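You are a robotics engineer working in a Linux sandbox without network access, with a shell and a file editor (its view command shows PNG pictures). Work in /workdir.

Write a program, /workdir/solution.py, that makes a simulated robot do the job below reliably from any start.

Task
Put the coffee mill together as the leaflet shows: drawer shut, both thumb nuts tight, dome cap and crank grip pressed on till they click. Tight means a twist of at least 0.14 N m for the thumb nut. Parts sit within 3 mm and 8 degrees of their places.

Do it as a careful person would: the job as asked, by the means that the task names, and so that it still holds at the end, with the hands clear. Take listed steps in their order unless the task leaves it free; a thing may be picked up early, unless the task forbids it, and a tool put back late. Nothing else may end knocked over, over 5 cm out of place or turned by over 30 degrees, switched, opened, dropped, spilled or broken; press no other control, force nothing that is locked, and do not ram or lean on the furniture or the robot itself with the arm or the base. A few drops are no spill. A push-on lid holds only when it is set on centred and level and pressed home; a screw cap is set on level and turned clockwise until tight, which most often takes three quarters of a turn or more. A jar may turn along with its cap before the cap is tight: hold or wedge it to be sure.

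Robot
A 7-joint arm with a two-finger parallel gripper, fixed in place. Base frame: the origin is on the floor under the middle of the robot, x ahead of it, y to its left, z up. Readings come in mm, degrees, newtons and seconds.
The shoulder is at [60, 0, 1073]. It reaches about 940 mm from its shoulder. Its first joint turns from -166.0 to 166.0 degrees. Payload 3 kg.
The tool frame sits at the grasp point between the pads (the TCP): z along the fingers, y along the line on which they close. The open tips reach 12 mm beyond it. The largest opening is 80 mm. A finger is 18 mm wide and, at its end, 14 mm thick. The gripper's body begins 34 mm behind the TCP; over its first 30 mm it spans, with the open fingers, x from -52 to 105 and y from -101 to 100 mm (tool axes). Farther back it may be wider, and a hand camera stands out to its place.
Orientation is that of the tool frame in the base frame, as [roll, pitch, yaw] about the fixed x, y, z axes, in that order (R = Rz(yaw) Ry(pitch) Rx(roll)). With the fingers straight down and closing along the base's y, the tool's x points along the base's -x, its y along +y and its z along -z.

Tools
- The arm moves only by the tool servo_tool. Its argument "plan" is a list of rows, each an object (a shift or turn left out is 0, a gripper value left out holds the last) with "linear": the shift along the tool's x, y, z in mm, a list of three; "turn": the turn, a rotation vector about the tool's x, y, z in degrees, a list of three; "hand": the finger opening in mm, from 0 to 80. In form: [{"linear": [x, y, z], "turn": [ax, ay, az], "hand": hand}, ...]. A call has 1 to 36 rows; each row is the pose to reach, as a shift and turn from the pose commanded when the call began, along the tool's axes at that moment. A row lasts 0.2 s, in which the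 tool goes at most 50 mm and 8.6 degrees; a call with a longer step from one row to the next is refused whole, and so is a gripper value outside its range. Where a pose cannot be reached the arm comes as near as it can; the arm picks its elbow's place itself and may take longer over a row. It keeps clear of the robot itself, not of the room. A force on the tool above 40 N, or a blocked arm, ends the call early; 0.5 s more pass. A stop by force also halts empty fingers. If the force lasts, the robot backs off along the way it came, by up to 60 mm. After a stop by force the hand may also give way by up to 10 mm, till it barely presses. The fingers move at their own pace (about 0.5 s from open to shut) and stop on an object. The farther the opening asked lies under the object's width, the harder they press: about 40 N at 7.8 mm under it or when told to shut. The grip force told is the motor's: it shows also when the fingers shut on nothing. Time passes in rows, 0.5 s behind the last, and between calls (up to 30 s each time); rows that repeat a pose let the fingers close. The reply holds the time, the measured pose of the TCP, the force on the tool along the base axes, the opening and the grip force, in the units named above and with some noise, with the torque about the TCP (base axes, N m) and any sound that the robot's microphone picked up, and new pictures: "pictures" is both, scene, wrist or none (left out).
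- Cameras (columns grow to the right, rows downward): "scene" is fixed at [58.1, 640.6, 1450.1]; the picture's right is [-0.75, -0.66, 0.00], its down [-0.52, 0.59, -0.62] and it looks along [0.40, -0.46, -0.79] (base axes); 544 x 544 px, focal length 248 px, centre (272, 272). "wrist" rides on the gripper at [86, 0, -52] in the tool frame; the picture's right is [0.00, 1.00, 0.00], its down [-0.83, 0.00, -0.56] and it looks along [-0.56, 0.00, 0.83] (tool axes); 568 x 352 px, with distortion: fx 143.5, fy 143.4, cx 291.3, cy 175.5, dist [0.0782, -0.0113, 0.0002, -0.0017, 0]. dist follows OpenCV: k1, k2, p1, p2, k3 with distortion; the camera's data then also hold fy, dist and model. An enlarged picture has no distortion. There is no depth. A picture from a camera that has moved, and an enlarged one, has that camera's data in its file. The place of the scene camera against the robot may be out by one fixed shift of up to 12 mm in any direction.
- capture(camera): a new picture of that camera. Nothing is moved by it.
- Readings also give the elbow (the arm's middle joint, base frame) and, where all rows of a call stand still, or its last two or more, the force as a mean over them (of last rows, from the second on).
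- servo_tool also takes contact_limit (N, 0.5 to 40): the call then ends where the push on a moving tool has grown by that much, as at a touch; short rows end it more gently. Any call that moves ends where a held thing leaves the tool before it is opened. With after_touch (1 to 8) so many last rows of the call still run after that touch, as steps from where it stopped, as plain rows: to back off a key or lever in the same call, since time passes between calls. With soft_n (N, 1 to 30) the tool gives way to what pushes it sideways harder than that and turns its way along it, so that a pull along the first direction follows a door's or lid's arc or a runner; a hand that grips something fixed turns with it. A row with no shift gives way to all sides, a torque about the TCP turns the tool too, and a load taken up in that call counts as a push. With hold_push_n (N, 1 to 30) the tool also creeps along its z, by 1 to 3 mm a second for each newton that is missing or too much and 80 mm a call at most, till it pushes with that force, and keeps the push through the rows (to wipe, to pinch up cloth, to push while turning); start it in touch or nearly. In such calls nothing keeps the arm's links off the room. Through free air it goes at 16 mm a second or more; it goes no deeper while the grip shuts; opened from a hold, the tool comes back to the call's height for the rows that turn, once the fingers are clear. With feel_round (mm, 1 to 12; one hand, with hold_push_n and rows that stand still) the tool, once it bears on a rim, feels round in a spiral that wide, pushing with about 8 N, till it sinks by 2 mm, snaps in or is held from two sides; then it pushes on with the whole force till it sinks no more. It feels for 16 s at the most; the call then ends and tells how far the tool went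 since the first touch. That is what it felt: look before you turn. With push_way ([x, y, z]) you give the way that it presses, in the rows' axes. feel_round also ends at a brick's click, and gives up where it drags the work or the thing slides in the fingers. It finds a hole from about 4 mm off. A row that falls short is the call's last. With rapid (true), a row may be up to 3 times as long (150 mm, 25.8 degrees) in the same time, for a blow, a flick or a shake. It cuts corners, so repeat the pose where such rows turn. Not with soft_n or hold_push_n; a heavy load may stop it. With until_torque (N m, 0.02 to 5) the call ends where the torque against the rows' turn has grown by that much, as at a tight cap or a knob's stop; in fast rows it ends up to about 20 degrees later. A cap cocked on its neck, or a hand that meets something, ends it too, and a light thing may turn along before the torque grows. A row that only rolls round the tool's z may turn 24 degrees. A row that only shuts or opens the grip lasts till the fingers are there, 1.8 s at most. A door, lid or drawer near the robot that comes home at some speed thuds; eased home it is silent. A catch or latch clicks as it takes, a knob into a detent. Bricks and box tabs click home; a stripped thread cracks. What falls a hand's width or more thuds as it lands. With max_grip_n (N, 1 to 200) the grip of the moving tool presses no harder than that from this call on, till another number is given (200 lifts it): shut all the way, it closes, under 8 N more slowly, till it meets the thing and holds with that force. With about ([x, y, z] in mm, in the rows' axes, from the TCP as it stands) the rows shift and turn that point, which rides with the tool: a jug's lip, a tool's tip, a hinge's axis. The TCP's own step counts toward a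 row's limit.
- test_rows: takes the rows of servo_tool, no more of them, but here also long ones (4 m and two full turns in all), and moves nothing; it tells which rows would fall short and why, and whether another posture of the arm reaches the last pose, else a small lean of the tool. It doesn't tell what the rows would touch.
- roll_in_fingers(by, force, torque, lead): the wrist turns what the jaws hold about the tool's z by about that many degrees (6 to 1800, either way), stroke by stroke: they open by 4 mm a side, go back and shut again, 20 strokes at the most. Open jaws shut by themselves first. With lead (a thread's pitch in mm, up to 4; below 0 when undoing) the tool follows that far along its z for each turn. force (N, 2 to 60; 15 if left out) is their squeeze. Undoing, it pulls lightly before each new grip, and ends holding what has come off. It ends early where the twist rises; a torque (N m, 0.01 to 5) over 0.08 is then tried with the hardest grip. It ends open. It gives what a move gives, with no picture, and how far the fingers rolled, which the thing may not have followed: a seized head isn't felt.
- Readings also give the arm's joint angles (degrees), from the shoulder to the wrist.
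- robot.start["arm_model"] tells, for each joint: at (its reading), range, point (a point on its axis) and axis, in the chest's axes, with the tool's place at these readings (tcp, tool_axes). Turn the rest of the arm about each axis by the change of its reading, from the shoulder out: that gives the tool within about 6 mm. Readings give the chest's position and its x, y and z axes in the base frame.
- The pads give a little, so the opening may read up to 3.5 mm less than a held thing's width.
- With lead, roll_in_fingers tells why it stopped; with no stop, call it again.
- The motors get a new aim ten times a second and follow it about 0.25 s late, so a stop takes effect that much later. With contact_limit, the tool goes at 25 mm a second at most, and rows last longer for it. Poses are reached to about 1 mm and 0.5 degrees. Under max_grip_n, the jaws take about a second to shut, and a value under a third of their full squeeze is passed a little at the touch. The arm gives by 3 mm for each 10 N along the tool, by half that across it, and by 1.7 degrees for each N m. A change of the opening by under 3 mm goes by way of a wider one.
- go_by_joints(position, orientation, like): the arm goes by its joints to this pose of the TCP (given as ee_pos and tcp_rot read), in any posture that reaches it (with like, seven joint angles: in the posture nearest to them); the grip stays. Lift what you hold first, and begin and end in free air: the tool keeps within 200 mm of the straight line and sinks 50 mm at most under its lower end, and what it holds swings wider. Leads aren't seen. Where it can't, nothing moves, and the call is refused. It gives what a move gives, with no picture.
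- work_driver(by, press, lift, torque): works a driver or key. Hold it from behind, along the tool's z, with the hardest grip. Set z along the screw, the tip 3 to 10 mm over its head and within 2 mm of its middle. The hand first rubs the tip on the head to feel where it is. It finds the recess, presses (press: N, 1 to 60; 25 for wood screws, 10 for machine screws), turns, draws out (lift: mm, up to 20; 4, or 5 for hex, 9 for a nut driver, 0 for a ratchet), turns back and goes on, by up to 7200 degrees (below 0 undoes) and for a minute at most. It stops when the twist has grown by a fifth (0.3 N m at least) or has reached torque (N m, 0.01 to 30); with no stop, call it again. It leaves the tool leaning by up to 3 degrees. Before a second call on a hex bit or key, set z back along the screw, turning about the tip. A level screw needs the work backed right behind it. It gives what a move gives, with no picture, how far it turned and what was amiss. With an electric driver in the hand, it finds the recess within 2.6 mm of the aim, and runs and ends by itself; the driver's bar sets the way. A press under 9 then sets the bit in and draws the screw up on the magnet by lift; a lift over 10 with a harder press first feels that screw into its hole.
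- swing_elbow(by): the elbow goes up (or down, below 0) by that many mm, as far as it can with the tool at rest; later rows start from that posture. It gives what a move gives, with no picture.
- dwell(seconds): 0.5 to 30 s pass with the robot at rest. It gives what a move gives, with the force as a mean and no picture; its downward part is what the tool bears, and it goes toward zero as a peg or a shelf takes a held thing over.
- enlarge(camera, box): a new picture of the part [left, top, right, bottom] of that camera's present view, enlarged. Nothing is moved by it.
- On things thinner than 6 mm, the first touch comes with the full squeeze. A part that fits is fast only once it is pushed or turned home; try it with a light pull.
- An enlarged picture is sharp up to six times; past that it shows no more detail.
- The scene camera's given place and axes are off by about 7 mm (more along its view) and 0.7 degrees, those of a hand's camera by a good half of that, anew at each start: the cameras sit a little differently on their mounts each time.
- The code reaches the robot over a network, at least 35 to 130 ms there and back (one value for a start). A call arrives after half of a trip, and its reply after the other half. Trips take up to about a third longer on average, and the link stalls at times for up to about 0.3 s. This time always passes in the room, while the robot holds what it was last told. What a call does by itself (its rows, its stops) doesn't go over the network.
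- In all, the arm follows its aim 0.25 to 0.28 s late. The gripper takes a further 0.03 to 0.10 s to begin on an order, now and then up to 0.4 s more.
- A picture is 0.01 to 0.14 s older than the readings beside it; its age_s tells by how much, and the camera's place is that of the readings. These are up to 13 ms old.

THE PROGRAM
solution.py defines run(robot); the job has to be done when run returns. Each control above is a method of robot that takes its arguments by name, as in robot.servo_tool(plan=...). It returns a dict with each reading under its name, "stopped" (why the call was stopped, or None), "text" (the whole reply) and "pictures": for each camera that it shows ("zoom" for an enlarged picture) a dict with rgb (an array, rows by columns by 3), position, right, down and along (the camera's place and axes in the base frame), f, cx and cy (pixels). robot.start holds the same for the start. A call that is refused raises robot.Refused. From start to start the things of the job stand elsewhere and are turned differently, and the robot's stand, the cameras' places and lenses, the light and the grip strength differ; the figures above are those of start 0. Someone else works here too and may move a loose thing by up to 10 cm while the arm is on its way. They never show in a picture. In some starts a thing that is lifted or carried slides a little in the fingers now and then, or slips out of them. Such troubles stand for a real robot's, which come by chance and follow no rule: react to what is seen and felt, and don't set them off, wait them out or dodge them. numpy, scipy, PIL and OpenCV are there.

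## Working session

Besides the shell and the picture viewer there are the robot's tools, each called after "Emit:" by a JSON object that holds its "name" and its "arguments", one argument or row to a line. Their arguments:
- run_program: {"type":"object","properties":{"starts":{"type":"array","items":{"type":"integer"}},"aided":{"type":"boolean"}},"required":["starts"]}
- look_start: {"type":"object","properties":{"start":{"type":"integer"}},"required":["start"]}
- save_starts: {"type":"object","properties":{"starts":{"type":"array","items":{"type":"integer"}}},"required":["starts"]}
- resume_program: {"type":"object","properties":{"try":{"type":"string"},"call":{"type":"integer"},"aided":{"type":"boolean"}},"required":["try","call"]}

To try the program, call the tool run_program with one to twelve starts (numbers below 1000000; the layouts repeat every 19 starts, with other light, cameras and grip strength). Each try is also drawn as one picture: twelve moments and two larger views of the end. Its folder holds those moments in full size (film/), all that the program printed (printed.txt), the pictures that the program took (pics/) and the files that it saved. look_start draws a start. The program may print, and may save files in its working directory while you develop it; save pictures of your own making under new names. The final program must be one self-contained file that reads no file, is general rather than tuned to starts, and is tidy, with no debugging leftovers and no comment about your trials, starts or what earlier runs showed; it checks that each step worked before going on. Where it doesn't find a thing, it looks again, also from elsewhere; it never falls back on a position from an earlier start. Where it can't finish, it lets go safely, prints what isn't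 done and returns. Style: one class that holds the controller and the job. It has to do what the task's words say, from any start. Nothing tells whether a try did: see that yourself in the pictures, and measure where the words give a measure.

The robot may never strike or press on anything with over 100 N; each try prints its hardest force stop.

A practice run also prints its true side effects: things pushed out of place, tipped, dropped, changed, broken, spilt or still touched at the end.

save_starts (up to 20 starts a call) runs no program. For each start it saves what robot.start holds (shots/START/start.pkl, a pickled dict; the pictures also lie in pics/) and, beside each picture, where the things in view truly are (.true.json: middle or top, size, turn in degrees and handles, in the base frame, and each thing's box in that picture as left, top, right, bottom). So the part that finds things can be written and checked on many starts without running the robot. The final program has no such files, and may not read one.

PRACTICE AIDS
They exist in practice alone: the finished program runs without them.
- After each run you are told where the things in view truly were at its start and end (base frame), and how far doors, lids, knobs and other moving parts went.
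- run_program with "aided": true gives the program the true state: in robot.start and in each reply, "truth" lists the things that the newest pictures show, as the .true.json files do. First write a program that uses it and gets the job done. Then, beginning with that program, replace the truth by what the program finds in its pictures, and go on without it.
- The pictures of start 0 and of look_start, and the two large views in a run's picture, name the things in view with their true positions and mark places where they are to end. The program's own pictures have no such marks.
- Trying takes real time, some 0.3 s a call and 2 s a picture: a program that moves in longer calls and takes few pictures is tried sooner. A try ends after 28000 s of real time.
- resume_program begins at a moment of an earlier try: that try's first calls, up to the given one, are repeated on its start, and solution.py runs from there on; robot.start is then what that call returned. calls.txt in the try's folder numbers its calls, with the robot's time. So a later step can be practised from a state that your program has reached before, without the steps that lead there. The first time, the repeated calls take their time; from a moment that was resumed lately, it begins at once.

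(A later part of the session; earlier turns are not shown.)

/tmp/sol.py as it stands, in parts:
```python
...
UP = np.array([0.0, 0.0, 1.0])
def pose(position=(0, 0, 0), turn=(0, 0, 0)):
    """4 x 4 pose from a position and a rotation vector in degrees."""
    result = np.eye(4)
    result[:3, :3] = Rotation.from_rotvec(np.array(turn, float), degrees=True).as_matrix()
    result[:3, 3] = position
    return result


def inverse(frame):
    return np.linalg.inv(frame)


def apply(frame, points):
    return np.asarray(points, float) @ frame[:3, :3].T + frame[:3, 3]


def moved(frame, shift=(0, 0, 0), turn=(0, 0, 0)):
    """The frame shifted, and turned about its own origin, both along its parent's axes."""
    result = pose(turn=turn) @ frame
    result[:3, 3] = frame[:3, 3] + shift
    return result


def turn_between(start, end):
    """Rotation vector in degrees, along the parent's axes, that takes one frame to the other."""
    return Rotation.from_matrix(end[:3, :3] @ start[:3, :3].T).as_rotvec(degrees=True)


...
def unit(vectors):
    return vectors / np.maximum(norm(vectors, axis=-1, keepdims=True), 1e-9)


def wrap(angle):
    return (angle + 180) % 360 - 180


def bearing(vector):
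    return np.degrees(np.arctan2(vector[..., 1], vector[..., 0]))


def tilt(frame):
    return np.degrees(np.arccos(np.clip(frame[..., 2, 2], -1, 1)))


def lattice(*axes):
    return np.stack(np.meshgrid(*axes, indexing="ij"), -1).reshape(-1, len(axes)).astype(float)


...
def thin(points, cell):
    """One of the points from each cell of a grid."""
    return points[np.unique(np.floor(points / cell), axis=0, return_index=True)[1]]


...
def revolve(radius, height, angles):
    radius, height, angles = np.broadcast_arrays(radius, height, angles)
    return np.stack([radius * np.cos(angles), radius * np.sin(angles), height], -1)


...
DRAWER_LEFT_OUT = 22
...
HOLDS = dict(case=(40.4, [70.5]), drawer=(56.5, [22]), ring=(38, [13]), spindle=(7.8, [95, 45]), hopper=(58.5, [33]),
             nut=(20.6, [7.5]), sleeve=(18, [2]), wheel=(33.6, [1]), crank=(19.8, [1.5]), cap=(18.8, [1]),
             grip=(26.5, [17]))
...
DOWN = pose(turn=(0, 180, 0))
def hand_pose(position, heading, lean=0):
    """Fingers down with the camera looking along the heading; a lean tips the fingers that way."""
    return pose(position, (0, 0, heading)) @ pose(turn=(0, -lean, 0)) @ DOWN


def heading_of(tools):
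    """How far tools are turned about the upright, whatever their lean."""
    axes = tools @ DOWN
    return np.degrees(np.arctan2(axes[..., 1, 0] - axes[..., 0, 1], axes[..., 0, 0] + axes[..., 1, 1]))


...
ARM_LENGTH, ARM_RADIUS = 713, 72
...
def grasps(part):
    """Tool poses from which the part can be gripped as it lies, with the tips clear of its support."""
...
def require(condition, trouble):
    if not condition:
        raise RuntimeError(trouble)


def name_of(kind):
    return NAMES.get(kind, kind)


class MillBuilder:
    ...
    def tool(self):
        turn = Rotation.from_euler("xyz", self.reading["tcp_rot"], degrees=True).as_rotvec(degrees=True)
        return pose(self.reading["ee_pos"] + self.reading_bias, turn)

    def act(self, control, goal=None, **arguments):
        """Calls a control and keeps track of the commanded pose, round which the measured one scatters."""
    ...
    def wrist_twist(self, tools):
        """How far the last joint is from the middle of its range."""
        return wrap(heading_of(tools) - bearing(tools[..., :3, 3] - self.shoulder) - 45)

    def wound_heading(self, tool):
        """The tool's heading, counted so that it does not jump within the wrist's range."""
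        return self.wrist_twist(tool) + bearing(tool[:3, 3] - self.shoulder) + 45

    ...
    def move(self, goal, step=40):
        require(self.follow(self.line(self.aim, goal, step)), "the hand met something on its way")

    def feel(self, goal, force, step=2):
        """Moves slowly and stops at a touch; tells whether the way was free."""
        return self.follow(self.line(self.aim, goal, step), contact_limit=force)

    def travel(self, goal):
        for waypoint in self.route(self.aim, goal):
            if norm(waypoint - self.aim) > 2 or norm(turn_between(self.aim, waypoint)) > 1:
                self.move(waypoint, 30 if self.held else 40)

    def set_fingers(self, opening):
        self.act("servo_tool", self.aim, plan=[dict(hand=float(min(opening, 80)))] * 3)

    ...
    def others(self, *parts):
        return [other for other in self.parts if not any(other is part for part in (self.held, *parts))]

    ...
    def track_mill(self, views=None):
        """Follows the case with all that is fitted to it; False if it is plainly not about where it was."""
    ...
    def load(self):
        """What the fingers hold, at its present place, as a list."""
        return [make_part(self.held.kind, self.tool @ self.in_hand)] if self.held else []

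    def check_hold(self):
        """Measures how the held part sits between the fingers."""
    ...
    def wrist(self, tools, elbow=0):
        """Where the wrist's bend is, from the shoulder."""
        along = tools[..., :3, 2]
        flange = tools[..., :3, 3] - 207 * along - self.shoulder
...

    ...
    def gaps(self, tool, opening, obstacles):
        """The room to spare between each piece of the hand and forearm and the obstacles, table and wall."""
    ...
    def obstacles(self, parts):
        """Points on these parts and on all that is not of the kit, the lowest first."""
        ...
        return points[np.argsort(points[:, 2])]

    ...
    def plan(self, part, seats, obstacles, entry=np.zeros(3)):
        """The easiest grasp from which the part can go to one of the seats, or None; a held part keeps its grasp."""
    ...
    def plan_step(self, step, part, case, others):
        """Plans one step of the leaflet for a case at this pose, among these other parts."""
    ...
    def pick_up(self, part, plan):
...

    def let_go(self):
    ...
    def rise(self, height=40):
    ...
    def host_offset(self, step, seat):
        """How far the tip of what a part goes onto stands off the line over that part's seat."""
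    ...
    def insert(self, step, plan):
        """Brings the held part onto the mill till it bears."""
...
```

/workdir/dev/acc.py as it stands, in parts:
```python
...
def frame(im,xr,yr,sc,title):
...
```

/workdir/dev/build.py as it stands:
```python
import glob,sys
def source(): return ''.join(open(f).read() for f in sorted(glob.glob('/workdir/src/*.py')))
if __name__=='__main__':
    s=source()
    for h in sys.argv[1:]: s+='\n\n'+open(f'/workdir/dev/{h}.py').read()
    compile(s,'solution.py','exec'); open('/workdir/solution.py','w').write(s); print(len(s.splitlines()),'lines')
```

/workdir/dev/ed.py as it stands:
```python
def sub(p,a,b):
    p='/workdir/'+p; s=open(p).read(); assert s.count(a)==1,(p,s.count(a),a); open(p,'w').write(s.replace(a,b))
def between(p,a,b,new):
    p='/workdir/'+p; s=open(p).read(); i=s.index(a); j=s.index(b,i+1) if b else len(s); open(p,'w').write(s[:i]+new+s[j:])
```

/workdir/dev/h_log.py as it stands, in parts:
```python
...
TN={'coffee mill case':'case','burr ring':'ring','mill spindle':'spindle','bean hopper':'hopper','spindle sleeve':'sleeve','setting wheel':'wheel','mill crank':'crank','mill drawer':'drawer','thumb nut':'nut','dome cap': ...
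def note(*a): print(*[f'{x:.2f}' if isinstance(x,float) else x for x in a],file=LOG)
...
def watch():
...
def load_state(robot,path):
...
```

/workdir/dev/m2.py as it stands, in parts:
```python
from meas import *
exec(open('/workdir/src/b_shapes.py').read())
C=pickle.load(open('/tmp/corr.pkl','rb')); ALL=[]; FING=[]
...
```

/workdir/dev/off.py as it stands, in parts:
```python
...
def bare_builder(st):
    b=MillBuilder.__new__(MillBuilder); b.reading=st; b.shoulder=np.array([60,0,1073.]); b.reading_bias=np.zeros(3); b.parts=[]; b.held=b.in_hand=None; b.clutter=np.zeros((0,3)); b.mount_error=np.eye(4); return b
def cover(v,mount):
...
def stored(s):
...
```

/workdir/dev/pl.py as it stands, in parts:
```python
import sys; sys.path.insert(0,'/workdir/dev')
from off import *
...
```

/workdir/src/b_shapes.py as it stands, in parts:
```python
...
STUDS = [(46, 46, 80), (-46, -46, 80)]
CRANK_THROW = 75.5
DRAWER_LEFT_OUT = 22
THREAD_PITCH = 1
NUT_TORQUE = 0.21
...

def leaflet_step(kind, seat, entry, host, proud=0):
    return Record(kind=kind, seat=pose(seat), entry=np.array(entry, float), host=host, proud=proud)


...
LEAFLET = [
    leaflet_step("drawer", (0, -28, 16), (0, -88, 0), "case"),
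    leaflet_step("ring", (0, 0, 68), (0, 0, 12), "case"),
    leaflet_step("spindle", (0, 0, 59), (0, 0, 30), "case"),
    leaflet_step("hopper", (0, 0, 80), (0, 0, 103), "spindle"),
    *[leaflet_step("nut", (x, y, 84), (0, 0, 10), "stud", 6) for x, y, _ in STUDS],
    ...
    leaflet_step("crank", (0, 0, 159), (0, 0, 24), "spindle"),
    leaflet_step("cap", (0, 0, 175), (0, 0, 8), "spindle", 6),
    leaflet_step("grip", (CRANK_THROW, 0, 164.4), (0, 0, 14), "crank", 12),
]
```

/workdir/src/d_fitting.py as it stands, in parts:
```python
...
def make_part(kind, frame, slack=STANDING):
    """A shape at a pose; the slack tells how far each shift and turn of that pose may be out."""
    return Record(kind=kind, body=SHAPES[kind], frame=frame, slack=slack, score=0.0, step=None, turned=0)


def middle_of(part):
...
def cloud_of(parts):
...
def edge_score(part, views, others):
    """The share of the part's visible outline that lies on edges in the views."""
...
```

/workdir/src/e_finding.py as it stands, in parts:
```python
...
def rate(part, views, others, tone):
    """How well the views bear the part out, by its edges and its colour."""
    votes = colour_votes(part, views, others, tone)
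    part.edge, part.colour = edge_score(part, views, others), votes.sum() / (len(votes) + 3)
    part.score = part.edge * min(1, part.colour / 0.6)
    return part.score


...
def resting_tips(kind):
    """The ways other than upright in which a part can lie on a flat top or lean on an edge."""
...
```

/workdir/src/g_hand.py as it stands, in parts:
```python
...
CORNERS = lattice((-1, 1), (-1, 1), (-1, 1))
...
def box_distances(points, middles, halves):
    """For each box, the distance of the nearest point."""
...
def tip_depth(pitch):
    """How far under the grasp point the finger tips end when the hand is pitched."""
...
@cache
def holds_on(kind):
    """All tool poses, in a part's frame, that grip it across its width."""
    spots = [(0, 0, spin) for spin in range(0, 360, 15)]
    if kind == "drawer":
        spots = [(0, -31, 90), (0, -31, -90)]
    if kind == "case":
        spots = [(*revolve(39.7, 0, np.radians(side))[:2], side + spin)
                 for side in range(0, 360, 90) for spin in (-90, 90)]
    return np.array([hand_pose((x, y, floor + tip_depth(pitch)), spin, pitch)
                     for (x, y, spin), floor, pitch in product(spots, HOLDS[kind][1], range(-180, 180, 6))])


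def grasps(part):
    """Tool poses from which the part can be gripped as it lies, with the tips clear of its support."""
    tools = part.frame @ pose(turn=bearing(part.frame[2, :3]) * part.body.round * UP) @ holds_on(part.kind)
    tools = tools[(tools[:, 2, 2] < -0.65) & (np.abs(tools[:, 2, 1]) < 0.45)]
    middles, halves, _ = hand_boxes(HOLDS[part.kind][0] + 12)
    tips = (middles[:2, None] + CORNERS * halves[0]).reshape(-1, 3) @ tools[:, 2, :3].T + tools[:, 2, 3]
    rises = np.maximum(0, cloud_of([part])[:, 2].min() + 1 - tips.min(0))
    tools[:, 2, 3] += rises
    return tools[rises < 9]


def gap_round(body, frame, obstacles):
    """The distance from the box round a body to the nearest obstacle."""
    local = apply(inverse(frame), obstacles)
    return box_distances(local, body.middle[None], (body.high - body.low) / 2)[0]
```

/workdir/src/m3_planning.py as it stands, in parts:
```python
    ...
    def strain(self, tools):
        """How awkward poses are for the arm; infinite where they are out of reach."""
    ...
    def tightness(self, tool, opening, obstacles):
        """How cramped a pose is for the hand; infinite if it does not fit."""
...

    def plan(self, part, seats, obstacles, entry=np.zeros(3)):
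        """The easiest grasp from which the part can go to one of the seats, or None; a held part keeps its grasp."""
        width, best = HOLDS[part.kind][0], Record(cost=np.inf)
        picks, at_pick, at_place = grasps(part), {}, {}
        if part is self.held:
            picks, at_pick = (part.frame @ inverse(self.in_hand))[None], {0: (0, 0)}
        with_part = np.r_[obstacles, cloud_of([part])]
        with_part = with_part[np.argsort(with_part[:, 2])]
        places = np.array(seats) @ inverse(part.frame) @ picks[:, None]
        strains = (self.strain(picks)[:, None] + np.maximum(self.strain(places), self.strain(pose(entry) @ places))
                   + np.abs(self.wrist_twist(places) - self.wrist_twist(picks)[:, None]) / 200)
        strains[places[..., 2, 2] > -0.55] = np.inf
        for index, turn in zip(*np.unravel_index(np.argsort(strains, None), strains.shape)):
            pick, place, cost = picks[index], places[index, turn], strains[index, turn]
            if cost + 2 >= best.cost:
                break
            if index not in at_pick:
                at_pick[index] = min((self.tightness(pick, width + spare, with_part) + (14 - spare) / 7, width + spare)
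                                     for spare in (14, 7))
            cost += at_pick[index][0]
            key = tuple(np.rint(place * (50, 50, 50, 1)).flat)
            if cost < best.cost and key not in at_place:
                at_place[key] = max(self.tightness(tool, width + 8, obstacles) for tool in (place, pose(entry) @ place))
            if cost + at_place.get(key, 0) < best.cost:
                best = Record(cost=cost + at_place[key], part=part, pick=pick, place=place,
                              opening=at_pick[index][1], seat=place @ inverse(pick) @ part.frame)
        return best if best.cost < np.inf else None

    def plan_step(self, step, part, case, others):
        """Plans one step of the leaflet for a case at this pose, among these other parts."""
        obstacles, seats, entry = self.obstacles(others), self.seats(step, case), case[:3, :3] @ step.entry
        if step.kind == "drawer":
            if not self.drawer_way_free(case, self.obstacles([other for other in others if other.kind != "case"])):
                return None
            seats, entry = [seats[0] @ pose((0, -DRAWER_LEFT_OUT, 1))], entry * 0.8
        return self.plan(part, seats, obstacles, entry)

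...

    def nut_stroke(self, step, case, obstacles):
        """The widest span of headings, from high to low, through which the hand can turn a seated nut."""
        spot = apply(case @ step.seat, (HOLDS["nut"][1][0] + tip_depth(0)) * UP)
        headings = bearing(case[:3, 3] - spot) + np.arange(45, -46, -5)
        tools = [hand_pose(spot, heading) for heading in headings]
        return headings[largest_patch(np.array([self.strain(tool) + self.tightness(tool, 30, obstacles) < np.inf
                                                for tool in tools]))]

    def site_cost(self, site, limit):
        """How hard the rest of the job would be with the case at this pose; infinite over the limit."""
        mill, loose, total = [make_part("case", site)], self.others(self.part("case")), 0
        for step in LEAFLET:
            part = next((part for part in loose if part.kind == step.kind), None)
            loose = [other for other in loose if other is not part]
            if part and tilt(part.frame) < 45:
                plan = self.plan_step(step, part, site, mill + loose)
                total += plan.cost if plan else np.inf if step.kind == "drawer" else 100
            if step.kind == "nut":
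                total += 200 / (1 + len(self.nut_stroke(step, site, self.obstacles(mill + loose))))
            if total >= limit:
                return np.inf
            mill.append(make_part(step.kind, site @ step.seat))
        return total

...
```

```bash
cd /workdir
cat > /tmp/e.py <<'E'
import sys; sys.path.insert(0,'/workdir/dev')
from ed import *
sub('src/b_shapes.py','''def leaflet_step(kind, seat, entry, host, proud=0):
    return Record(kind=kind, seat=pose(seat), entry=np.array(entry, float), host=host, proud=proud)
''','''def leaflet_step(kind, seat, entry, host, proud=0, droop=0):
    return Record(kind=kind, seat=pose(seat, (0, droop, 0)), entry=np.array(entry, float), host=host, proud=proud)
''')
sub('src/b_shapes.py','''"spindle", 6),
    leaflet_step("grip", (CRANK_THROW, 0, 164.4), (0, 0, 14), "crank", 12),''','''"spindle", 2),
    leaflet_step("grip", (CRANK_THROW + 0.3, 0, 160.7), (0.8, 0, 14), "crank", 2, CRANK_DROOP),''')
sub('src/b_shapes.py','CRANK_THROW = 75.5\n','CRANK_THROW = 75.5\nCRANK_DROOP = 3.3\n')
E
python3 /tmp/e.py
cat > dev/h_b.py <<'E'
def run(robot):
    watch(); b=load_state(robot,'/workdir/runs/022_start9/state_802.pkl')
    def T(*k):
        b.robot.capture(camera='wrist'); print([(TN[t['name']],t['centre'],t['yaw'],t['tilt']) for t in b.robot.truth if TN.get(t['name']) in k])
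    def push(z,until,limit,step=.4,n=60):
        b.sounds=''; out=[]
        for k in range(n):
            b.act('servo_tool',plan=[dict(linear=(b.tool[:3,:3].T@(-UP*step)).tolist())]*4); f=b.reading['mean force'][2]
            out.append(f"{b.tool[2,3]-z:.1f}:{f:.1f}{b.reading.get('heard','')}")
            if f>limit or b.reading['stopped'] or until in b.sounds: break
        print(*out); return f
    def back(f): b.act('servo_tool',plan=[dict(linear=(b.tool[:3,:3].T@UP*f*.3).tolist())]*3)
    def over(step,plan):
        case=b.part('case'); seat=inverse(case.frame)@plan.seat; out=case.frame[:3,:3]@unit(step.entry); entry=norm(step.entry)
        at=lambda d,o=0: pose(out*d+o)@case.frame@seat@inverse(b.in_hand)
        b.travel(at(entry+10,30*UP)); b.track_mill(); b.check_hold(); b.feel(at(entry+6),12,4); b.check_hold(); b.track_mill(); o=b.host_offset(step,case.frame@seat); print('offset',o)
        b.move(at(entry+3,o)); print(b.feel(at(5,o),2,.5),b.reading['ft_force'],b.sounds); return at(0,o)[2,3]
    try:
        c=b.part('crank',True); c.frame=c.frame@pose((0,0,.6),(0,CRANK_DROOP,0))
        for step in LEAFLET[9:]:
            part=b.part(step.kind); plan=b.plan_step(step,part,b.part('case').frame,b.others(part)); b.pick_up(part,plan); b.sounds=''; z=over(step,plan)
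            f=push(z,'snap',16); T('cap','spindle','crank','grip')
            if step.kind=='grip' and 'pop' not in b.sounds: f=push(z,'pop',14); T('cap','spindle','crank','grip')
            back(f); b.let_go().step=step; b.rise(50); T('cap','spindle','crank','grip'); print(b.sounds)
        cap=b.part('cap',True); b.set_fingers(0); top=hand_pose(cap.frame[:3,3]+(17+12)*UP,heading_of(b.aim)); b.travel(moved(top,20*UP)); b.move(moved(top,2*UP),4)
        back(push(top[2,3],'snap',18)); b.rise(); b.set_fingers(60); T('cap','spindle','crank','grip'); b.act('dwell',seconds=5); print(b.sounds)
    except Exception as e: note(traceback.format_exc()); print(repr(e))
E
python3 dev/build.py h_log h_b
export OMP_NUM_THREADS=1 OPENBLAS_NUM_THREADS=1; sed -i 's/b.mount_error=np.eye(4); return b/b.mount_error=np.eye(4); b.shunned=[]; return b/' dev/off.py; (python3 dev/pl.py $(seq 0 18) > /tmp/pl.txt 2>&1 &)
```

```text
1557 lines
```

Emit:
{"name": "resume_program", "arguments": {
  "try": "022_start9",
  "call": 802,
  "aided": true
}}

```text
start 9: the program ran to its end; ended at 1185 s after 78 calls; force stops 0; side effects: cm knob is still touched; picture: runs/023_start9/film.png
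truly, at the start (base frame, mm): coffee mill case middle [516.0, 429.0, 787.0], turned -61.0 degrees; burr ring middle [264.0, 534.0, 750.0], turned 137.0 degrees; mill spindle middle [482.0, 606.0, 807.0], turned -35.0 degrees; bean hopper middle [644.0, 290.0, 769.0], turned 81.0 degrees; spindle sleeve middle [186.0, 497.0, 746.0], turned 96.0 degrees; setting wheel middle [264.0, 666.0, 744.0], turned 135.0 degrees; mill crank middle [444.0, 290.0, 750.0], turned 49.0 degrees; mill drawer middle [306.0, 407.0, 758.0], turned -123.0 degrees; thumb nut middle [558.0, 209.0, 749.0], turned -50.0 degrees; thumb nut middle [411.0, 340.0, 749.0], turned 173.0 degrees; dome cap middle [321.0, 592.0, 748.0], turned 82.0 degrees; crank grip middle [347.0, 525.0, 759.0], turned -66.0 degrees
truly, at the end (base frame, mm): coffee mill case middle [515.0, 428.0, 787.0], turned -84.0 degrees; burr ring middle [515.0, 429.0, 818.0], turned 111.0 degrees; mill spindle middle [516.0, 428.0, 861.0], turned -45.0 degrees; bean hopper middle [516.0, 428.0, 849.0], turned 96.0 degrees; spindle sleeve middle [186.0, 497.0, 746.0], turned 96.0 degrees; setting wheel middle [264.0, 666.0, 744.0], turned 135.0 degrees; mill crank middle [444.0, 290.0, 750.0], turned 49.0 degrees; mill drawer middle [488.0, 426.0, 774.0], turned -84.0 degrees; thumb nut middle [565.0, 387.0, 833.0], turned -77.0 degrees; thumb nut middle [465.0, 470.0, 833.0], turned -118.0 degrees; dome cap middle [516.0, 428.0, 924.0], turned 116.0 degrees; crank grip middle [525.0, 351.0, 941.0], turned -90.0 degrees; leaflet middle [758.0, 482.0, 888.0], turned -45.0 degrees; parts block middle [420.0, 613.0, 747.0], turned -35.0 degrees
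offset [-0.51  2.18  0.  ]
False [0.4, -0.3, -0.2] 
7.4:2.7 7.3:2.6 7.3:2.9 7.2:2.7 7.1:2.6 6.9:2.6 6.7:5.1 6.5:4.5 6.4:4.4 6.1:6.5 3.2:0.2 3.0:0.5 2.1:0.6 2.0:0.4 1.9:0.1 1.8:-0.0 1.7:2.1 1.6:2.6 1.6:2.9 1.3:4.3 1.3:4.5 1.3:6.7 1.3:6.6 1.2:8.9 1.2:8.9 1.2:8.4 1.2:8.3 0.3:9.1snap
[('spindle', [516.0, 429.0, 861.0], -45.0, 1), ('crank', [444.0, 290.0, 750.0], 49.0, 0), ('cap', [516.0, 430.0, 924.0], 116.0, 1), ('grip', [347.0, 525.0, 759.0], -66.0, 0)]
[('spindle', [516.0, 428.0, 861.0], -45.0, 0), ('crank', [444.0, 290.0, 750.0], 49.0, 0), ('cap', [516.0, 428.0, 924.0], 116.0, 0), ('grip', [347.0, 525.0, 759.0], -66.0, 0)]
snap
RuntimeError('the crank is not where it was')
```

```bash
cd /workdir; cat /tmp/pl.txt; export OMP_NUM_THREADS=1 OPENBLAS_NUM_THREADS=1; python3 dev/maps.py
```

```text
0 move 20 turn 50 r 637 lift 6 t 11 | dra 3/6 rin 5/24 spi 2/0 hop 14/42 nut 2/0 [90] nut 2/0 [70] sle 5/0 whe 3/6 cra 7/18 cap 1/0 gri 3/8
1 move 20 turn -60 r 585 lift 21 t 7 | dra 3/6 rin 1/0 spi 2/0 hop 13/42 nut 2/0 [90] nut 3/0 [60] sle 5/0 whe 1/0 cra 4/6 cap 4/12 gri 2/3
2 move 89 turn -60 r 628 lift 6 t 9 | dra 3/6 rin 2/0 spi 2/0 hop 15/48 nut 2/0 [90] nut 2/0 [70] sle 5/0 whe 1/0 cra 3/0 cap 1/0 gri 2/3
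3 move 63 turn -150 r 733 lift 27 t 9 | dra 3/6 rin 2/0 spi 3/6 hop 15/42 nut 5/0 [85] nut 9/42 [90] sle 13/36 whe 2/0 cra 2/0 cap 1/0 gri 3/3
4 move 45 turn -30 r 652 lift 45 t 11 | dra 3/6 rin 1/0 spi 2/0 hop 13/48 nut 2/0 [90] nut 8/24 [80] sle 5/0 whe 9/42 cra 3/0 cap 1/0 gri 2/3
5 move 20 turn -140 r 635 lift 6 t 7 | dra 3/6 rin 3/6 spi 2/0 hop 13/48 nut 2/0 [90] nut 3/0 [60] sle 11/42 whe 1/0 cra 3/0 cap 1/0 gri 2/3
6 move 40 turn 130 r 665 lift 27 t 10 | dra 3/6 rin 1/0 spi 5/12 hop 12/48 nut 13/36 [90] nut 2/0 [80] sle 5/0 whe NONE cra 5/18 cap 1/0 gri 6/26
7 move 82 turn -80 r 565 lift 6 t 19 | dra 4/0 rin 1/0 spi 2/0 hop 13/42 nut 2/0 [90] nut 3/6 [90] sle 6/12 whe 2/0 cra 4/12 cap NONE gri 2/3
8 move 63 turn 80 r 424 lift 6 t 79 | dra 7/0 rin 2/0 spi 2/0 hop 12/48 nut 3/6 [90] nut 2/0 [35] sle 5/0 whe 1/0 cra 14/24 cap NONE gri 2/3
9 move 0 turn -20 r 626 lift 6 t 10 | dra 3/6 rin 1/0 spi 2/0 hop 12/42 nut 2/0 [90] nut 3/0 [70] sle 5/0 whe 1/0 cra 4/0 cap 4/0 gri 2/3
10 move 85 turn -20 r 508 lift 6 t 13 | dra 4/12 rin 14/30 spi 2/0 hop 13/48 nut 2/0 [90] nut 2/0 [90] sle 5/0 whe 3/6 cra 8/18 cap 1/0 gri 2/3
11 move 0 turn 0 r 508 lift 0 t 8 | dra 8/30 rin 2/0 spi 2/0 hop 14/42 nut 2/0 [90] nut 2/0 [70] sle 5/0 whe 1/0 cra 3/0 cap 1/0 gri 2/3
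12 move 0 turn 0 r 598 lift 0 t 2 | dra NONE rin 1/0 spi 2/0 hop 14/48 nut 2/0 [90] nut 2/0 [-5] sle 5/0 whe 1/0 cra 3/0 cap 1/0 gri 3/8
13 move 85 turn 90 r 642 lift 45 t 4 | dra 3/6 rin 3/6 spi 2/0 hop 15/42 nut 6/24 [90] nut 12/48 [-5] sle 6/12 whe 7/18 cra 2/0 cap 2/0 gri 2/3
14 move 40 turn -40 r 547 lift 6 t 25 | dra 3/6 rin 4/18 spi 2/0 hop 12/48 nut 2/0 [90] nut 6/18 [85] sle 5/6 whe 8/18 cra 14/24 cap 1/0 gri 2/3
15 move 40 turn 60 r 519 lift 6 t 21 | dra 5/6 rin 1/0 spi 2/0 hop 12/42 nut 2/0 [90] nut 2/0 [90] sle 5/0 whe 1/0 cra 5/6 cap 1/0 gri 2/3
16 move 20 turn 10 r 647 lift 6 t 12 | dra 3/6 rin 4/6 spi 2/0 hop 16/42 nut 2/0 [90] nut 2/0 [90] sle 5/0 whe 1/0 cra 2/0 cap 3/0 gri 4/5
17 move 28 turn -90 r 658 lift 6 t 9 | dra 3/6 rin 1/0 spi 4/6 hop 17/42 nut 6/24 [90] nut 2/0 [90] sle 6/12 whe 3/0 cra 3/0 cap 2/0 gri 2/3
18 move 0 turn 0 r 599 lift 0 t 14 | dra 5/6 rin 4/0 spi 2/0 hop 12/48 nut 3/0 [30] nut 2/0 [90] sle 5/0 whe 1/0 cra 2/0 cap 1/0 gri 2/3
```

View /tmp/a.png

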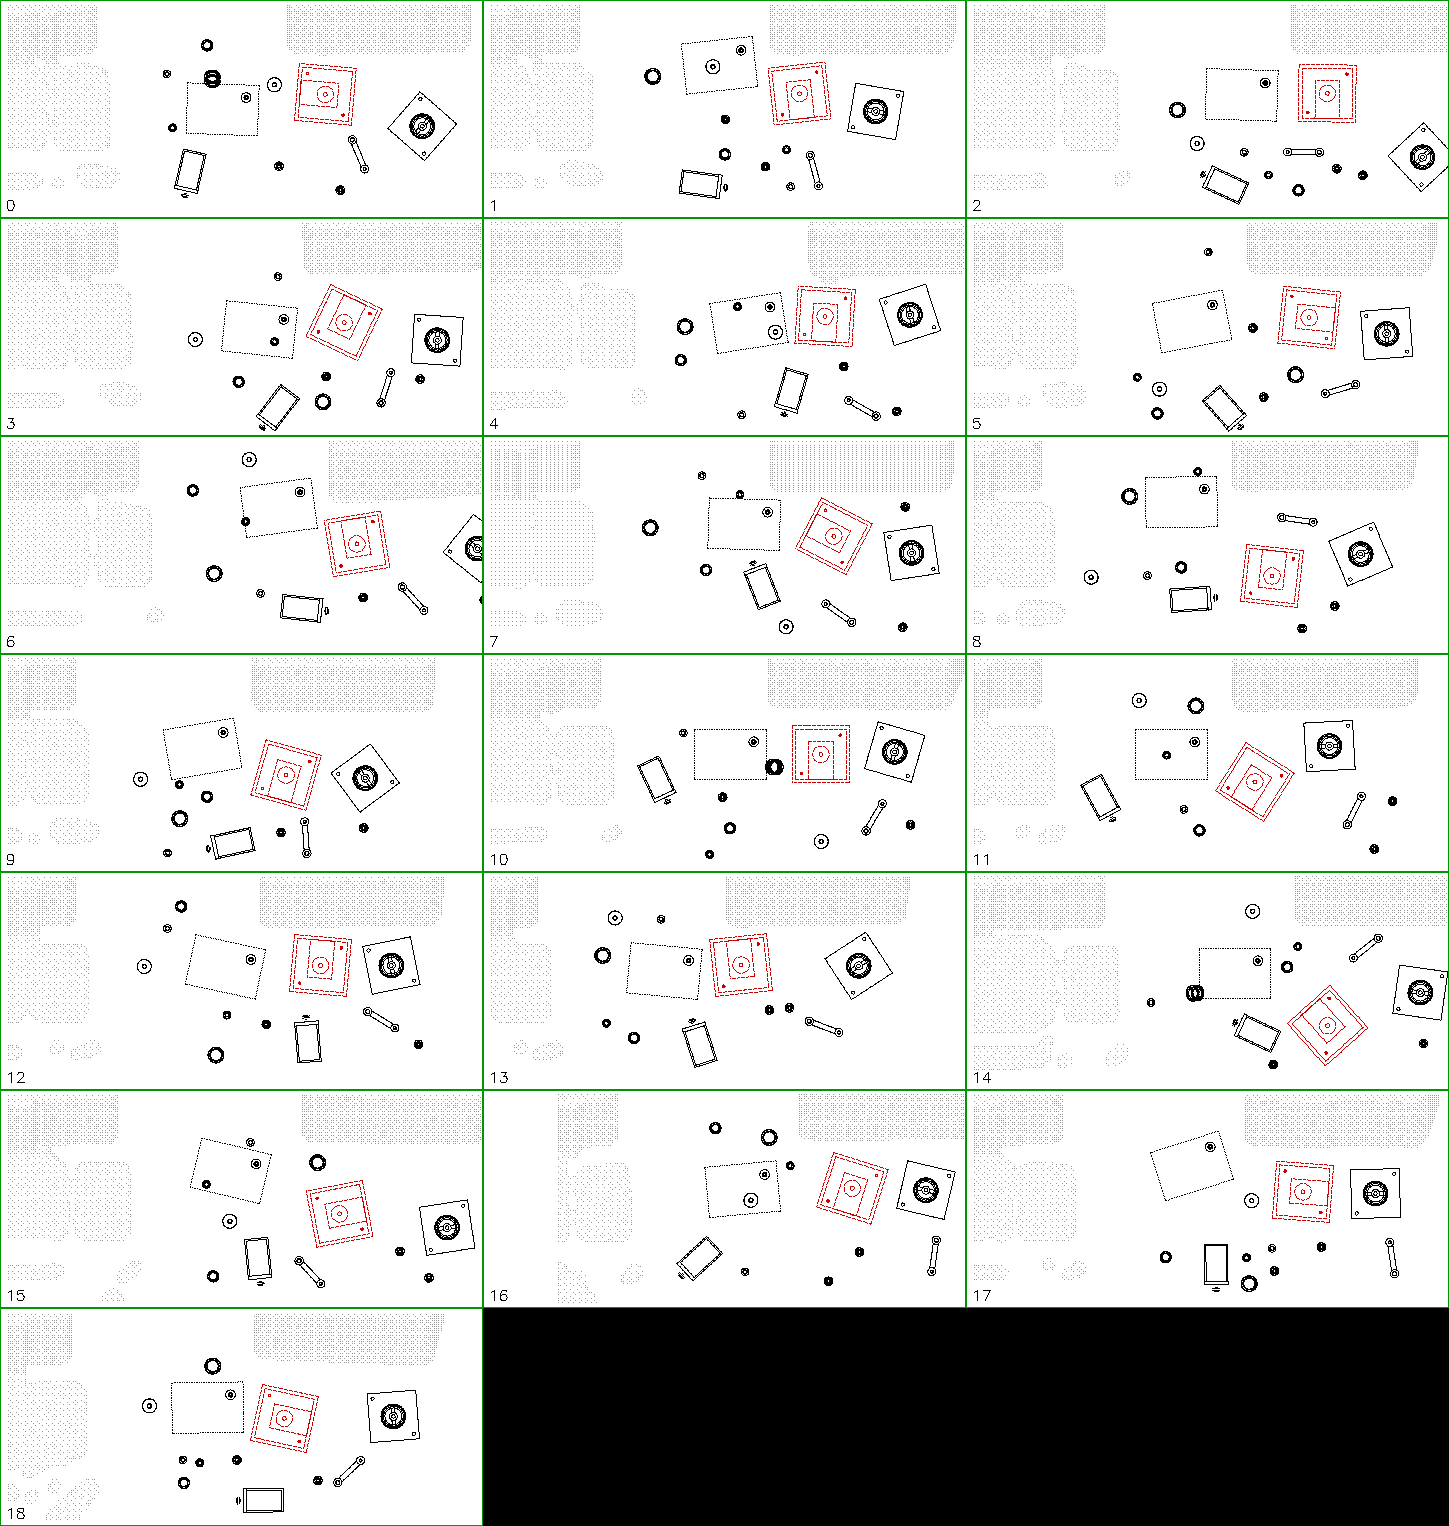

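```bash
cd /workdir && export OMP_NUM_THREADS=1 OPENBLAS_NUM_THREADS=1; cat > /tmp/t.py <<'E'
import sys; sys.path.insert(0,'/workdir/dev')
from off import *
for s,k in ((6,'wheel'),(7,'cap'),(8,'cap')):
    b=stored(s); p=b.part(k); back=inverse(b.table.frame)
    print(s,k,'from wall',b.table.high[1]-apply(back,p.frame[:3,3])[1],'along',apply(back,p.frame[:3,3])[0],'r',norm(p.frame[:2,3]-b.shoulder[:2]),'depth',b.table.high[1]-b.table.low[1],'wall',b.table.high[1],'sh',apply(back,b.shoulder))
    ob=b.obstacles([b.part('block'),p]); G=grasps(p); R=[]
    for g in G:
        ga=b.gaps(g,HOLDS[k][0]+7,ob); st=norm(b.wrist(g)); R.append((min(ga.min(),ARM_LENGTH-st,0)+min(0,150-abs(b.wrist_twist(g))),ga.min(),ga.argmin(),st,b.wrist_twist(g),tilt(g@DOWN),wrap(heading_of(g)-bearing(b.table.frame[:3,1]))))
    R=np.array(R); print(R[np.argsort(-R[:,0])[:5]])
E
python3 /tmp/t.py; python3 - <<'E'
import pickle
st=pickle.load(open('/workdir/shots/0/start.pkl','rb')); print(st['arm_model'])
E
```

```text
6 wheel from wall 46.32756810900469 along -26.795698224315817 r 860.1448258186923 depth 492.14631970583713 wall 946.1088732276006 sh [ 42.43  42.43 332.45]
[[ -6.    -6.     9.   715.2  -36.01  24.    13.61]
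 [ -6.    -6.     9.   718.5  -66.01  24.   -16.39]
 [ -6.    -6.     9.   714.79 -51.01  24.    -1.39]
 [ -6.44  -6.44   9.   708.4  -66.01  30.   -16.39]
 [ -6.45  -6.45   9.   704.44 -51.01  30.    -1.39]]
7 cap from wall 129.5739506339139 along -8.220668767194953 r 719.6668283708378 depth 492.0 wall 846.0 sh [ 60.     0.   331.57]
[[ -1.5   -1.5    0.   571.67 103.93  36.   154.37]
 [ -1.5   -1.5    0.   597.62 103.93  18.   154.37]
 [ -1.5   -1.5    0.   586.84 103.93  24.   154.37]
 [ -1.5   -1.5    0.   578.19 103.93  30.   154.37]
 [ -1.5   -1.5    0.   606.07  88.93  18.   139.37]]
8 cap from wall 74.75395247684537 along -67.96458382367064 r 735.4373199964992 depth 492.14631970583713 wall 844.2854967367377 sh [ 42.43  42.43 332.65]
[[  -2.2    -2.2     8.    578.04  113.49   42.    167.12]
 [  -2.71   -2.71    9.    590.89   98.49   36.    152.12]
 [  -2.85   -2.85    8.    586.25   98.49   42.    152.12]
 [  -3.     -3.      6.    609.47  -66.51   18.    -12.88]
 [  -3.     -3.      6.    578.78  128.49   36.   -177.88]]
{'at': [9.54, -26.74, 0.76, 150.35, 0.41, 56.4, 9.98], 'range': [[-164.0, 164.0], [-99.0, 99.0], [-164.0, 164.0], [6.0, 174.0], [-164.0, 164.0], [-33.0, 179.0], [-209.0, 119.0]], 'point': [[60.0, 0.0, 0.0], [60.0, 0.0, 0.0], [-80.2, -23.6, 282.2], [-7.7, -10.3, 319.3], [352.1, 53.7, 175.4], [352.1, 53.7, 175.4], [438.7, 68.9, 68.4]], 'axis': [[0.0, 0.0, 1.0], [-0.1657, 0.9862, 0.0], [-0.4437, -0.0745, 0.8931], [-0.1773, 0.9841, -0.0059], [0.8202, 0.1444, -0.5536], [-0.1734, 0.9848, 0.0], [-0.0002, 0.0, -1.0]], 'slides': [False, False, False, False, False, False, False], 'tcp': [438.7, 68.9, -31.6], 'tool_axes': [[-1.0, -0.0001, 0.0002], [-0.0001, 1.0, 0.0], [-0.0002, 0.0, -1.0]]}
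```

```bash
cd /workdir && cat > /tmp/e.py <<'E'
import sys; sys.path.insert(0,'/workdir/dev')
from ed import *
sub('src/d_fitting.py','step=None, turned=0)','step=None, turned=0, home=False)')
sub('src/e_finding.py','''    part.edge, part.colour = edge_score(part, views, others), votes.sum() / (len(votes) + 3)
    part.score = part.edge * min(1, part.colour / 0.6)
''','''    part.score = edge_score(part, views, others) * min(1, votes.sum() / (len(votes) + 3) / 0.6)
''')
between('src/g_hand.py','@cache\ndef holds_on','    tools = tools[(tools','''@cache
def holds_on(kind, fine):
    """Tool poses, in a part's frame, that grip it across its width; the fine set has shallow and off-centre ones."""
    spots = [(*revolve(offset, 0, np.radians(spin))[:2], spin)
             for spin in range(0, 360, 5 if fine else 15) for offset in ((0, -4, 4) if fine else (0,))]
    if kind == "drawer":
        spots = [(0, -31, 90), (0, -31, -90)]
    if kind == "case":
        spots = [(*revolve(39.7, 0, np.radians(side))[:2], side + spin)
                 for side in range(0, 360, 90) for spin in (-90, 90)]
    floors = [floor + rise for floor in HOLDS[kind][1] for rise in ((0, 2.5) if fine else (0,))]
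    return np.array([hand_pose((x, y, floor + tip_depth(pitch)), spin, pitch)
                     for (x, y, spin), floor, pitch in product(spots, floors, range(-180, 180, 6))])


def grasps(part, fine):
    """Tool poses from which the part can be gripped as it lies, with the tips clear of its support."""
    tools = part.frame @ pose(turn=bearing(part.frame[2, :3]) * part.body.round * UP) @ holds_on(part.kind, fine)
''')
between('src/g_hand.py','def gap_round',None,'''def gap_round(body, frame, obstacles):
    """The distance from the box round a body to the nearest obstacle."""
    local = apply(inverse(frame), obstacles)
    return box_distances(local, body.middle[None], (body.high - body.low) / 2)[0]


def in_drawer_way(points):
    """Which points, given in the case's frame, lie where the drawer has to pass."""
    return (np.abs(points - (0, -125, 60)) < (34, 62, 45)).all(1)


''')
p='src/m3_planning.py'
between(p,'    def plan(self','        strains[places','''    def plan(self, part, seats, obstacles, entry=(0, 0, 0), fine=False):
        """The easiest grasp from which the part can go to one of the seats, or None; a held part keeps its grasp."""
        width, best = HOLDS[part.kind][0], Record(cost=np.inf)
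        picks, at_pick, at_place = grasps(part, fine), {}, {}
        strains = self.strain(picks)[:, None]
        if part is self.held:
            picks, at_pick, strains = (part.frame @ inverse(self.in_hand))[None], {0: (0, 0)}, 0
        with_part = np.r_[obstacles, cloud_of([part])]
        with_part = with_part[np.argsort(with_part[:, 2])]
        places = np.array(seats) @ inverse(part.frame) @ picks[:, None]
        strains = (strains + np.maximum(self.strain(places), self.strain(pose(entry) @ places))
                   + np.abs(self.wrist_twist(places) - self.wrist_twist(picks)[:, None]) / 200)
''')
between(p,'    def plan_step','    def nut_stroke','''    def plan_step(self, step, part, case, others, fine=False):
        """Plans one step of the leaflet for a case at this pose, among these other parts."""
        obstacles, seats, entry = self.obstacles(others), self.seats(step, case), case[:3, :3] @ step.entry
        if step.kind == "drawer":
            beside = self.obstacles([other for other in others if other.kind != "case"])
            if in_drawer_way(apply(inverse(case), beside)).any():
                return None
            seats, entry = [seats[0] @ pose((0, -DRAWER_LEFT_OUT, 1))], entry * 0.8
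        return self.plan(part, seats, obstacles, entry, fine)

    def best_plan(self, step):
        """A plan for the held part, or else for the handiest of the loose parts that suit the step; or None."""
        parts = [self.held] if self.held else self.parts
        for fine in (False, True):
            plans = [self.plan_step(step, part, self.part("case").frame, self.others(part), fine)
                     for part in parts if part.kind == step.kind and not part.step]
            if any(plans):
                return min(filter(None, plans), key=lambda plan: plan.cost)
        return None

    def plan_aside(self, part, kept_free):
        """A plan for setting a part down in the open: upright, or else as nearly so as one grasp allows."""
        table, obstacles = self.table, self.obstacles(self.others(part))
        spots = apply(table.frame, lattice(*map(steps, table.low + 75, table.high - 110, (20, 20)), [0]))
        rooms = KDTree(np.r_[obstacles, cloud_of(kept_free)][:, :2]).query(spots[:, :2])[0] - norm(part.body.high[:2])
        efforts = (norm(spots - middle_of(part), axis=1) / 12 - np.minimum(rooms, 70)
                   + np.maximum(0, np.abs(norm((spots - self.shoulder)[:, :2], axis=1) - 570) - 150))
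        spots = spots[[index for index in np.argsort(efforts)[:12] if rooms[index] > 0]][::3]
        tips = [np.eye(4)] + sorted((tip for tip in resting_tips(part.kind) if 45 < tilt(tip) < 135), key=tilt)
        for tip, fine, spot in product(tips, (False, True), spots):
            height = -apply(tip, part.body.skin[:, 0])[:, 2].min()
            plan = self.plan(part, [pose(spot + height * UP, spin * UP) @ tip for spin in range(0, 360, 30)],
                             obstacles, 30 * UP, fine)
            if plan:
                return plan
        raise RuntimeError(f"the hand cannot get at the {name_of(part.kind)}")

    def poses_over(self, spot, heading, opening, others):
        """Upright tool poses at a spot that leave room for the hand, the handiest first."""
        obstacles, turns = self.obstacles(others), range(-160, 161, 40)
        tools = [hand_pose(spot, heading + turn) for turn in turns]
        costs = [abs(turn) / 20 + self.strain(tool) + self.tightness(tool, opening, obstacles)
                 for turn, tool in zip(turns, tools)]
        require(min(costs) < np.inf, "there is no room for the hand over the mill")
        return [tools[index] for index in np.argsort(costs) if costs[index] < np.inf]

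''')
between(p,'    def site_cost',None,'''    def site_cost(self, site, loose, limit):
        """How hard it would be to fit these parts with the case at this pose; infinite over the limit."""
        mill, total = [make_part("case", site)], 0
        for step in LEAFLET:
            part = next((part for part in loose if part.kind == step.kind), None)
            loose = [other for other in loose if other is not part]
            if part and tilt(part.frame) < 45:
                plan = self.plan_step(step, part, site, mill + loose)
                total += plan.cost if plan else np.inf if step.kind == "drawer" else 60
            if step.kind == "nut":
                total += 300 / (1 + len(self.nut_stroke(step, site, self.obstacles(mill + loose))))
            if total >= limit:
                return np.inf
            mill.append(make_part(step.kind, site @ step.seat))
        return total

    def sites(self):
        """Poses for the case on the table, each with the parts that would have to make way; the handiest first."""
        case, table, ranked = self.part("case"), self.table, []
        loose = [part for part in self.others(case) if part.kind not in ("block", "spindle")]
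        fixed = self.obstacles(self.others(case, *loose))
        clouds = [thin(fixed[fixed[:, 2] < table.frame[2, 3] + 40], 12)] + [thin(cloud_of([part]), 6) for part in loose]
        points, owners = np.concatenate(clouds), np.repeat(range(-1, len(loose)), list(map(len, clouds)))
        stays = ~np.isin(owners, [index for index, part in enumerate(loose) if part.kind == "drawer"])
        shifts = lattice(*[range(-200, 201, 20)] * 2, [0])
        shifts = shifts[KDTree(fixed[:, :2]).query(case.frame[:2, 3] + shifts[:, :2])[0] > 72]
        for shift, turn in product(shifts, range(-170, 181, 10)):
            site = moved(case.frame, shift, turn * UP)
            on_table = apply(inverse(table.frame) @ site, np.r_[68 * CORNERS, [[0, -130, 0]]])[:, :2]
            if (on_table > table.low + 30).all() and (on_table < table.high - 25).all():
                local = apply(inverse(site), points)
                rooms = np.abs(local[:, :2]).max(1) - 68
                hit = np.unique(owners[(rooms < 5) | stays & in_drawer_way(local)])
                effort = (norm(shift) / 60 + abs(turn) / 120 - rooms[~np.isin(owners, hit)].min(initial=60) / 15
                          + max(0, norm(site[:2, 3] - self.shoulder[:2]) - 660) / 20 + 2 * len(hit))
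                if -1 not in hit:
                    ranked.append((effort, site, [loose[index] for index in hit]))
        return [entry[1:] for entry in sorted(ranked, key=lambda entry: entry[0])]

    def low_way(self, case, plan, obstacles):
        """The poses through which the case goes to its new site, as low over the table as is free."""
        turn = self.wound_heading(plan.place) - self.wound_heading(plan.pick)
        shift = (plan.seat - case.frame)[:3, 3]
        for lift in (6, 12, 21, 27, 45):
            way = [moved(case.frame, share * shift + lift * UP, share * turn * UP) for share in np.linspace(0, 1, 33)]
            high = obstacles[obstacles[:, 2] > case.frame[2, 3] + lift - 5] + 5 * UP
            room = min(6, gap_round(case.body, way[0], high) - 0.5)
            if all(gap_round(case.body, frame, high) > max(room, 0)
                   and self.gaps(frame @ inverse(case.frame) @ plan.pick, 40, obstacles).min() > 0 for frame in way):
                return way
        return None

    def plan_site(self):
        """A plan for moving the case to where the job is easiest, or None if it is best left in place."""
        case, best, tried, rated = self.part("case"), None, [], 0
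        limit = self.site_cost(case.frame, self.others(case), np.inf) - 15
        for site, in_the_way in self.sites():
            if any(norm((site - other)[:3, 3]) < 45 and site[:3, 0] @ other[:3, 0] > 0.9 for other in tried):
                continue
            tried.append(site)
            loose = self.others(case, *in_the_way)
            plan = self.plan(case, [site], self.obstacles(loose))
            way = plan and self.low_way(case, plan, self.obstacles(loose))
            if way:
                effort = (way[0] - site)[2, 3] / 3 + norm((way[0] - site)[:2, 3]) / 25 + 25 * len(in_the_way)
                cost, rated = effort + self.site_cost(site, loose, limit - effort), rated + 1
                if cost < limit:
                    best, limit, plan.way, plan.in_the_way = plan, cost, way, in_the_way
            if rated >= (8 if limit < 100 else 20 if limit < 200 else 60):
                break
        return best

''')
E
python3 /tmp/e.py
cat > dev/pl.py <<'E'
import sys; sys.path.insert(0,'/workdir/dev')
from off import *
for s in map(int,sys.argv[1:]):
    b=stored(s); t0=time.time(); case=b.part('case'); plan=b.plan_site(); t1=time.time()
    site=plan.seat if plan else case.frame
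    out=[f'{s} move {norm((site-case.frame)[:3,3]):.0f} turn {turn_between(case.frame,site)[2]:.0f} r {norm(site[:2,3]-b.shoulder[:2]):.0f} lift {(plan.way[0]-site)[2,3] if plan else 0:.0f} t {t1-t0:.0f}',*(['ASIDE:'+p.kind for p in plan.in_the_way] if plan else []),'|']
    for p in plan.in_the_way if plan else []: p.frame=b.plan_aside(p,[make_part('case',f) for f in plan.way[::8]]+[make_part('drawer',site@pose((0,-130,0)))]).seat
    mill,loose=[make_part('case',site)],b.others(case)
    for step in LEAFLET:
        part=next((p for p in loose if p.kind==step.kind),None); loose=[p for p in loose if p is not part]
        pl=part and b.plan_step(step,part,site,mill+loose)
        if not pl: t0=time.time(); pl=b.plan_step(step,part,site,mill+loose,True); out.append(f'FINE{time.time()-t0:.0f}s')
        out.append(step.kind[:3]+(f' {pl.cost:.0f}/{tilt(pl.place@DOWN):.0f}' if pl else ' NONE'))
        if step.kind=='nut': out.append(f'[{5*len(b.nut_stroke(step,site,b.obstacles(mill+loose)))-5}]')
        mill.append(make_part(step.kind,site@step.seat))
    print(*out,flush=True)
E
export OMP_NUM_THREADS=1 OPENBLAS_NUM_THREADS=1; (python3 dev/pl.py 12 6 8 3 > /tmp/p1.txt 2>&1 & python3 dev/pl.py 13 7 18 4 14 > /tmp/p2.txt 2>&1; wait); cat /tmp/p1.txt /tmp/p2.txt
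```

```text
12 move 100 turn 10 r 498 lift 6 t 4 ASIDE:drawer | dra 3/6 rin 1/0 spi 2/0 hop 13/48 nut 2/0 [90] nut 4/6 [90] sle 5/0 whe 1/0 cra 5/12 cap 1/0 gri 3/8
6 move 40 turn 130 r 665 lift 27 t 11 | dra 3/6 rin 1/0 spi 5/12 hop 12/48 nut 13/36 [90] nut 2/0 [80] sle 5/0 FINE2s whe NONE cra 5/18 cap 1/0 gri 6/26
Traceback (most recent call last):
  File "/workdir/dev/pl.py", line 7, in <module>
    for p in plan.in_the_way if plan else []: p.frame=b.plan_aside(p,[make_part('case',f) for f in plan.way[::8]]+[make_part('drawer',site@pose((0,-130,0)))]).seat
                                                      ~~~~~~~~~~~~^^^^^^^^^^^^^^^^^^^^^^^^^^^^^^^^^^^^^^^^^^^^^^^^^^^^^^^^^^^^^^^^^^^^^^^^^^^^^^^^^^^^^^^^^^^^
  File "/tmp/sol.py", line 1270, in plan_aside
    raise RuntimeError(f"the hand cannot get at the {name_of(part.kind)}")
RuntimeError: the hand cannot get at the crank
13 move 179 turn -0 r 483 lift 27 t 9 ASIDE:drawer | dra 8/6 rin 3/6 spi 2/0 hop 12/48 nut 2/0 [90] nut 3/12 [90] sle 6/12 whe 7/18 cra 4/0 cap 1/0 gri 2/3
7 move 20 turn 60 r 617 lift 6 t 14 | dra 3/6 rin 1/0 spi 2/0 hop 13/42 nut 2/0 [90] nut 4/12 [60] sle 6/12 whe 1/0 cra 4/0 FINE4s cap 6/6 gri 2/3
18 move 28 turn -80 r 601 lift 6 t 10 | dra 5/6 rin 4/0 spi 2/0 hop 13/42 nut 2/0 [90] nut 2/0 [90] sle 5/0 whe 1/0 cra 2/0 cap 2/0 gri 2/3
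4 move 224 turn 10 r 709 lift 27 t 21 ASIDE:hopper | dra 3/6 rin 1/0 spi 2/0 hop 14/42 nut 4/0 [70] nut 2/0 [90] sle 5/0 whe 1/0 cra 4/6 cap 1/0 gri 3/3
14 move 40 turn -40 r 547 lift 6 t 27 | dra 3/6 rin 4/18 spi 2/0 hop 12/48 nut 2/0 [90] nut 6/18 [85] sle 5/6 whe 8/18 cra 14/24 cap 1/0 gri 2/3
```

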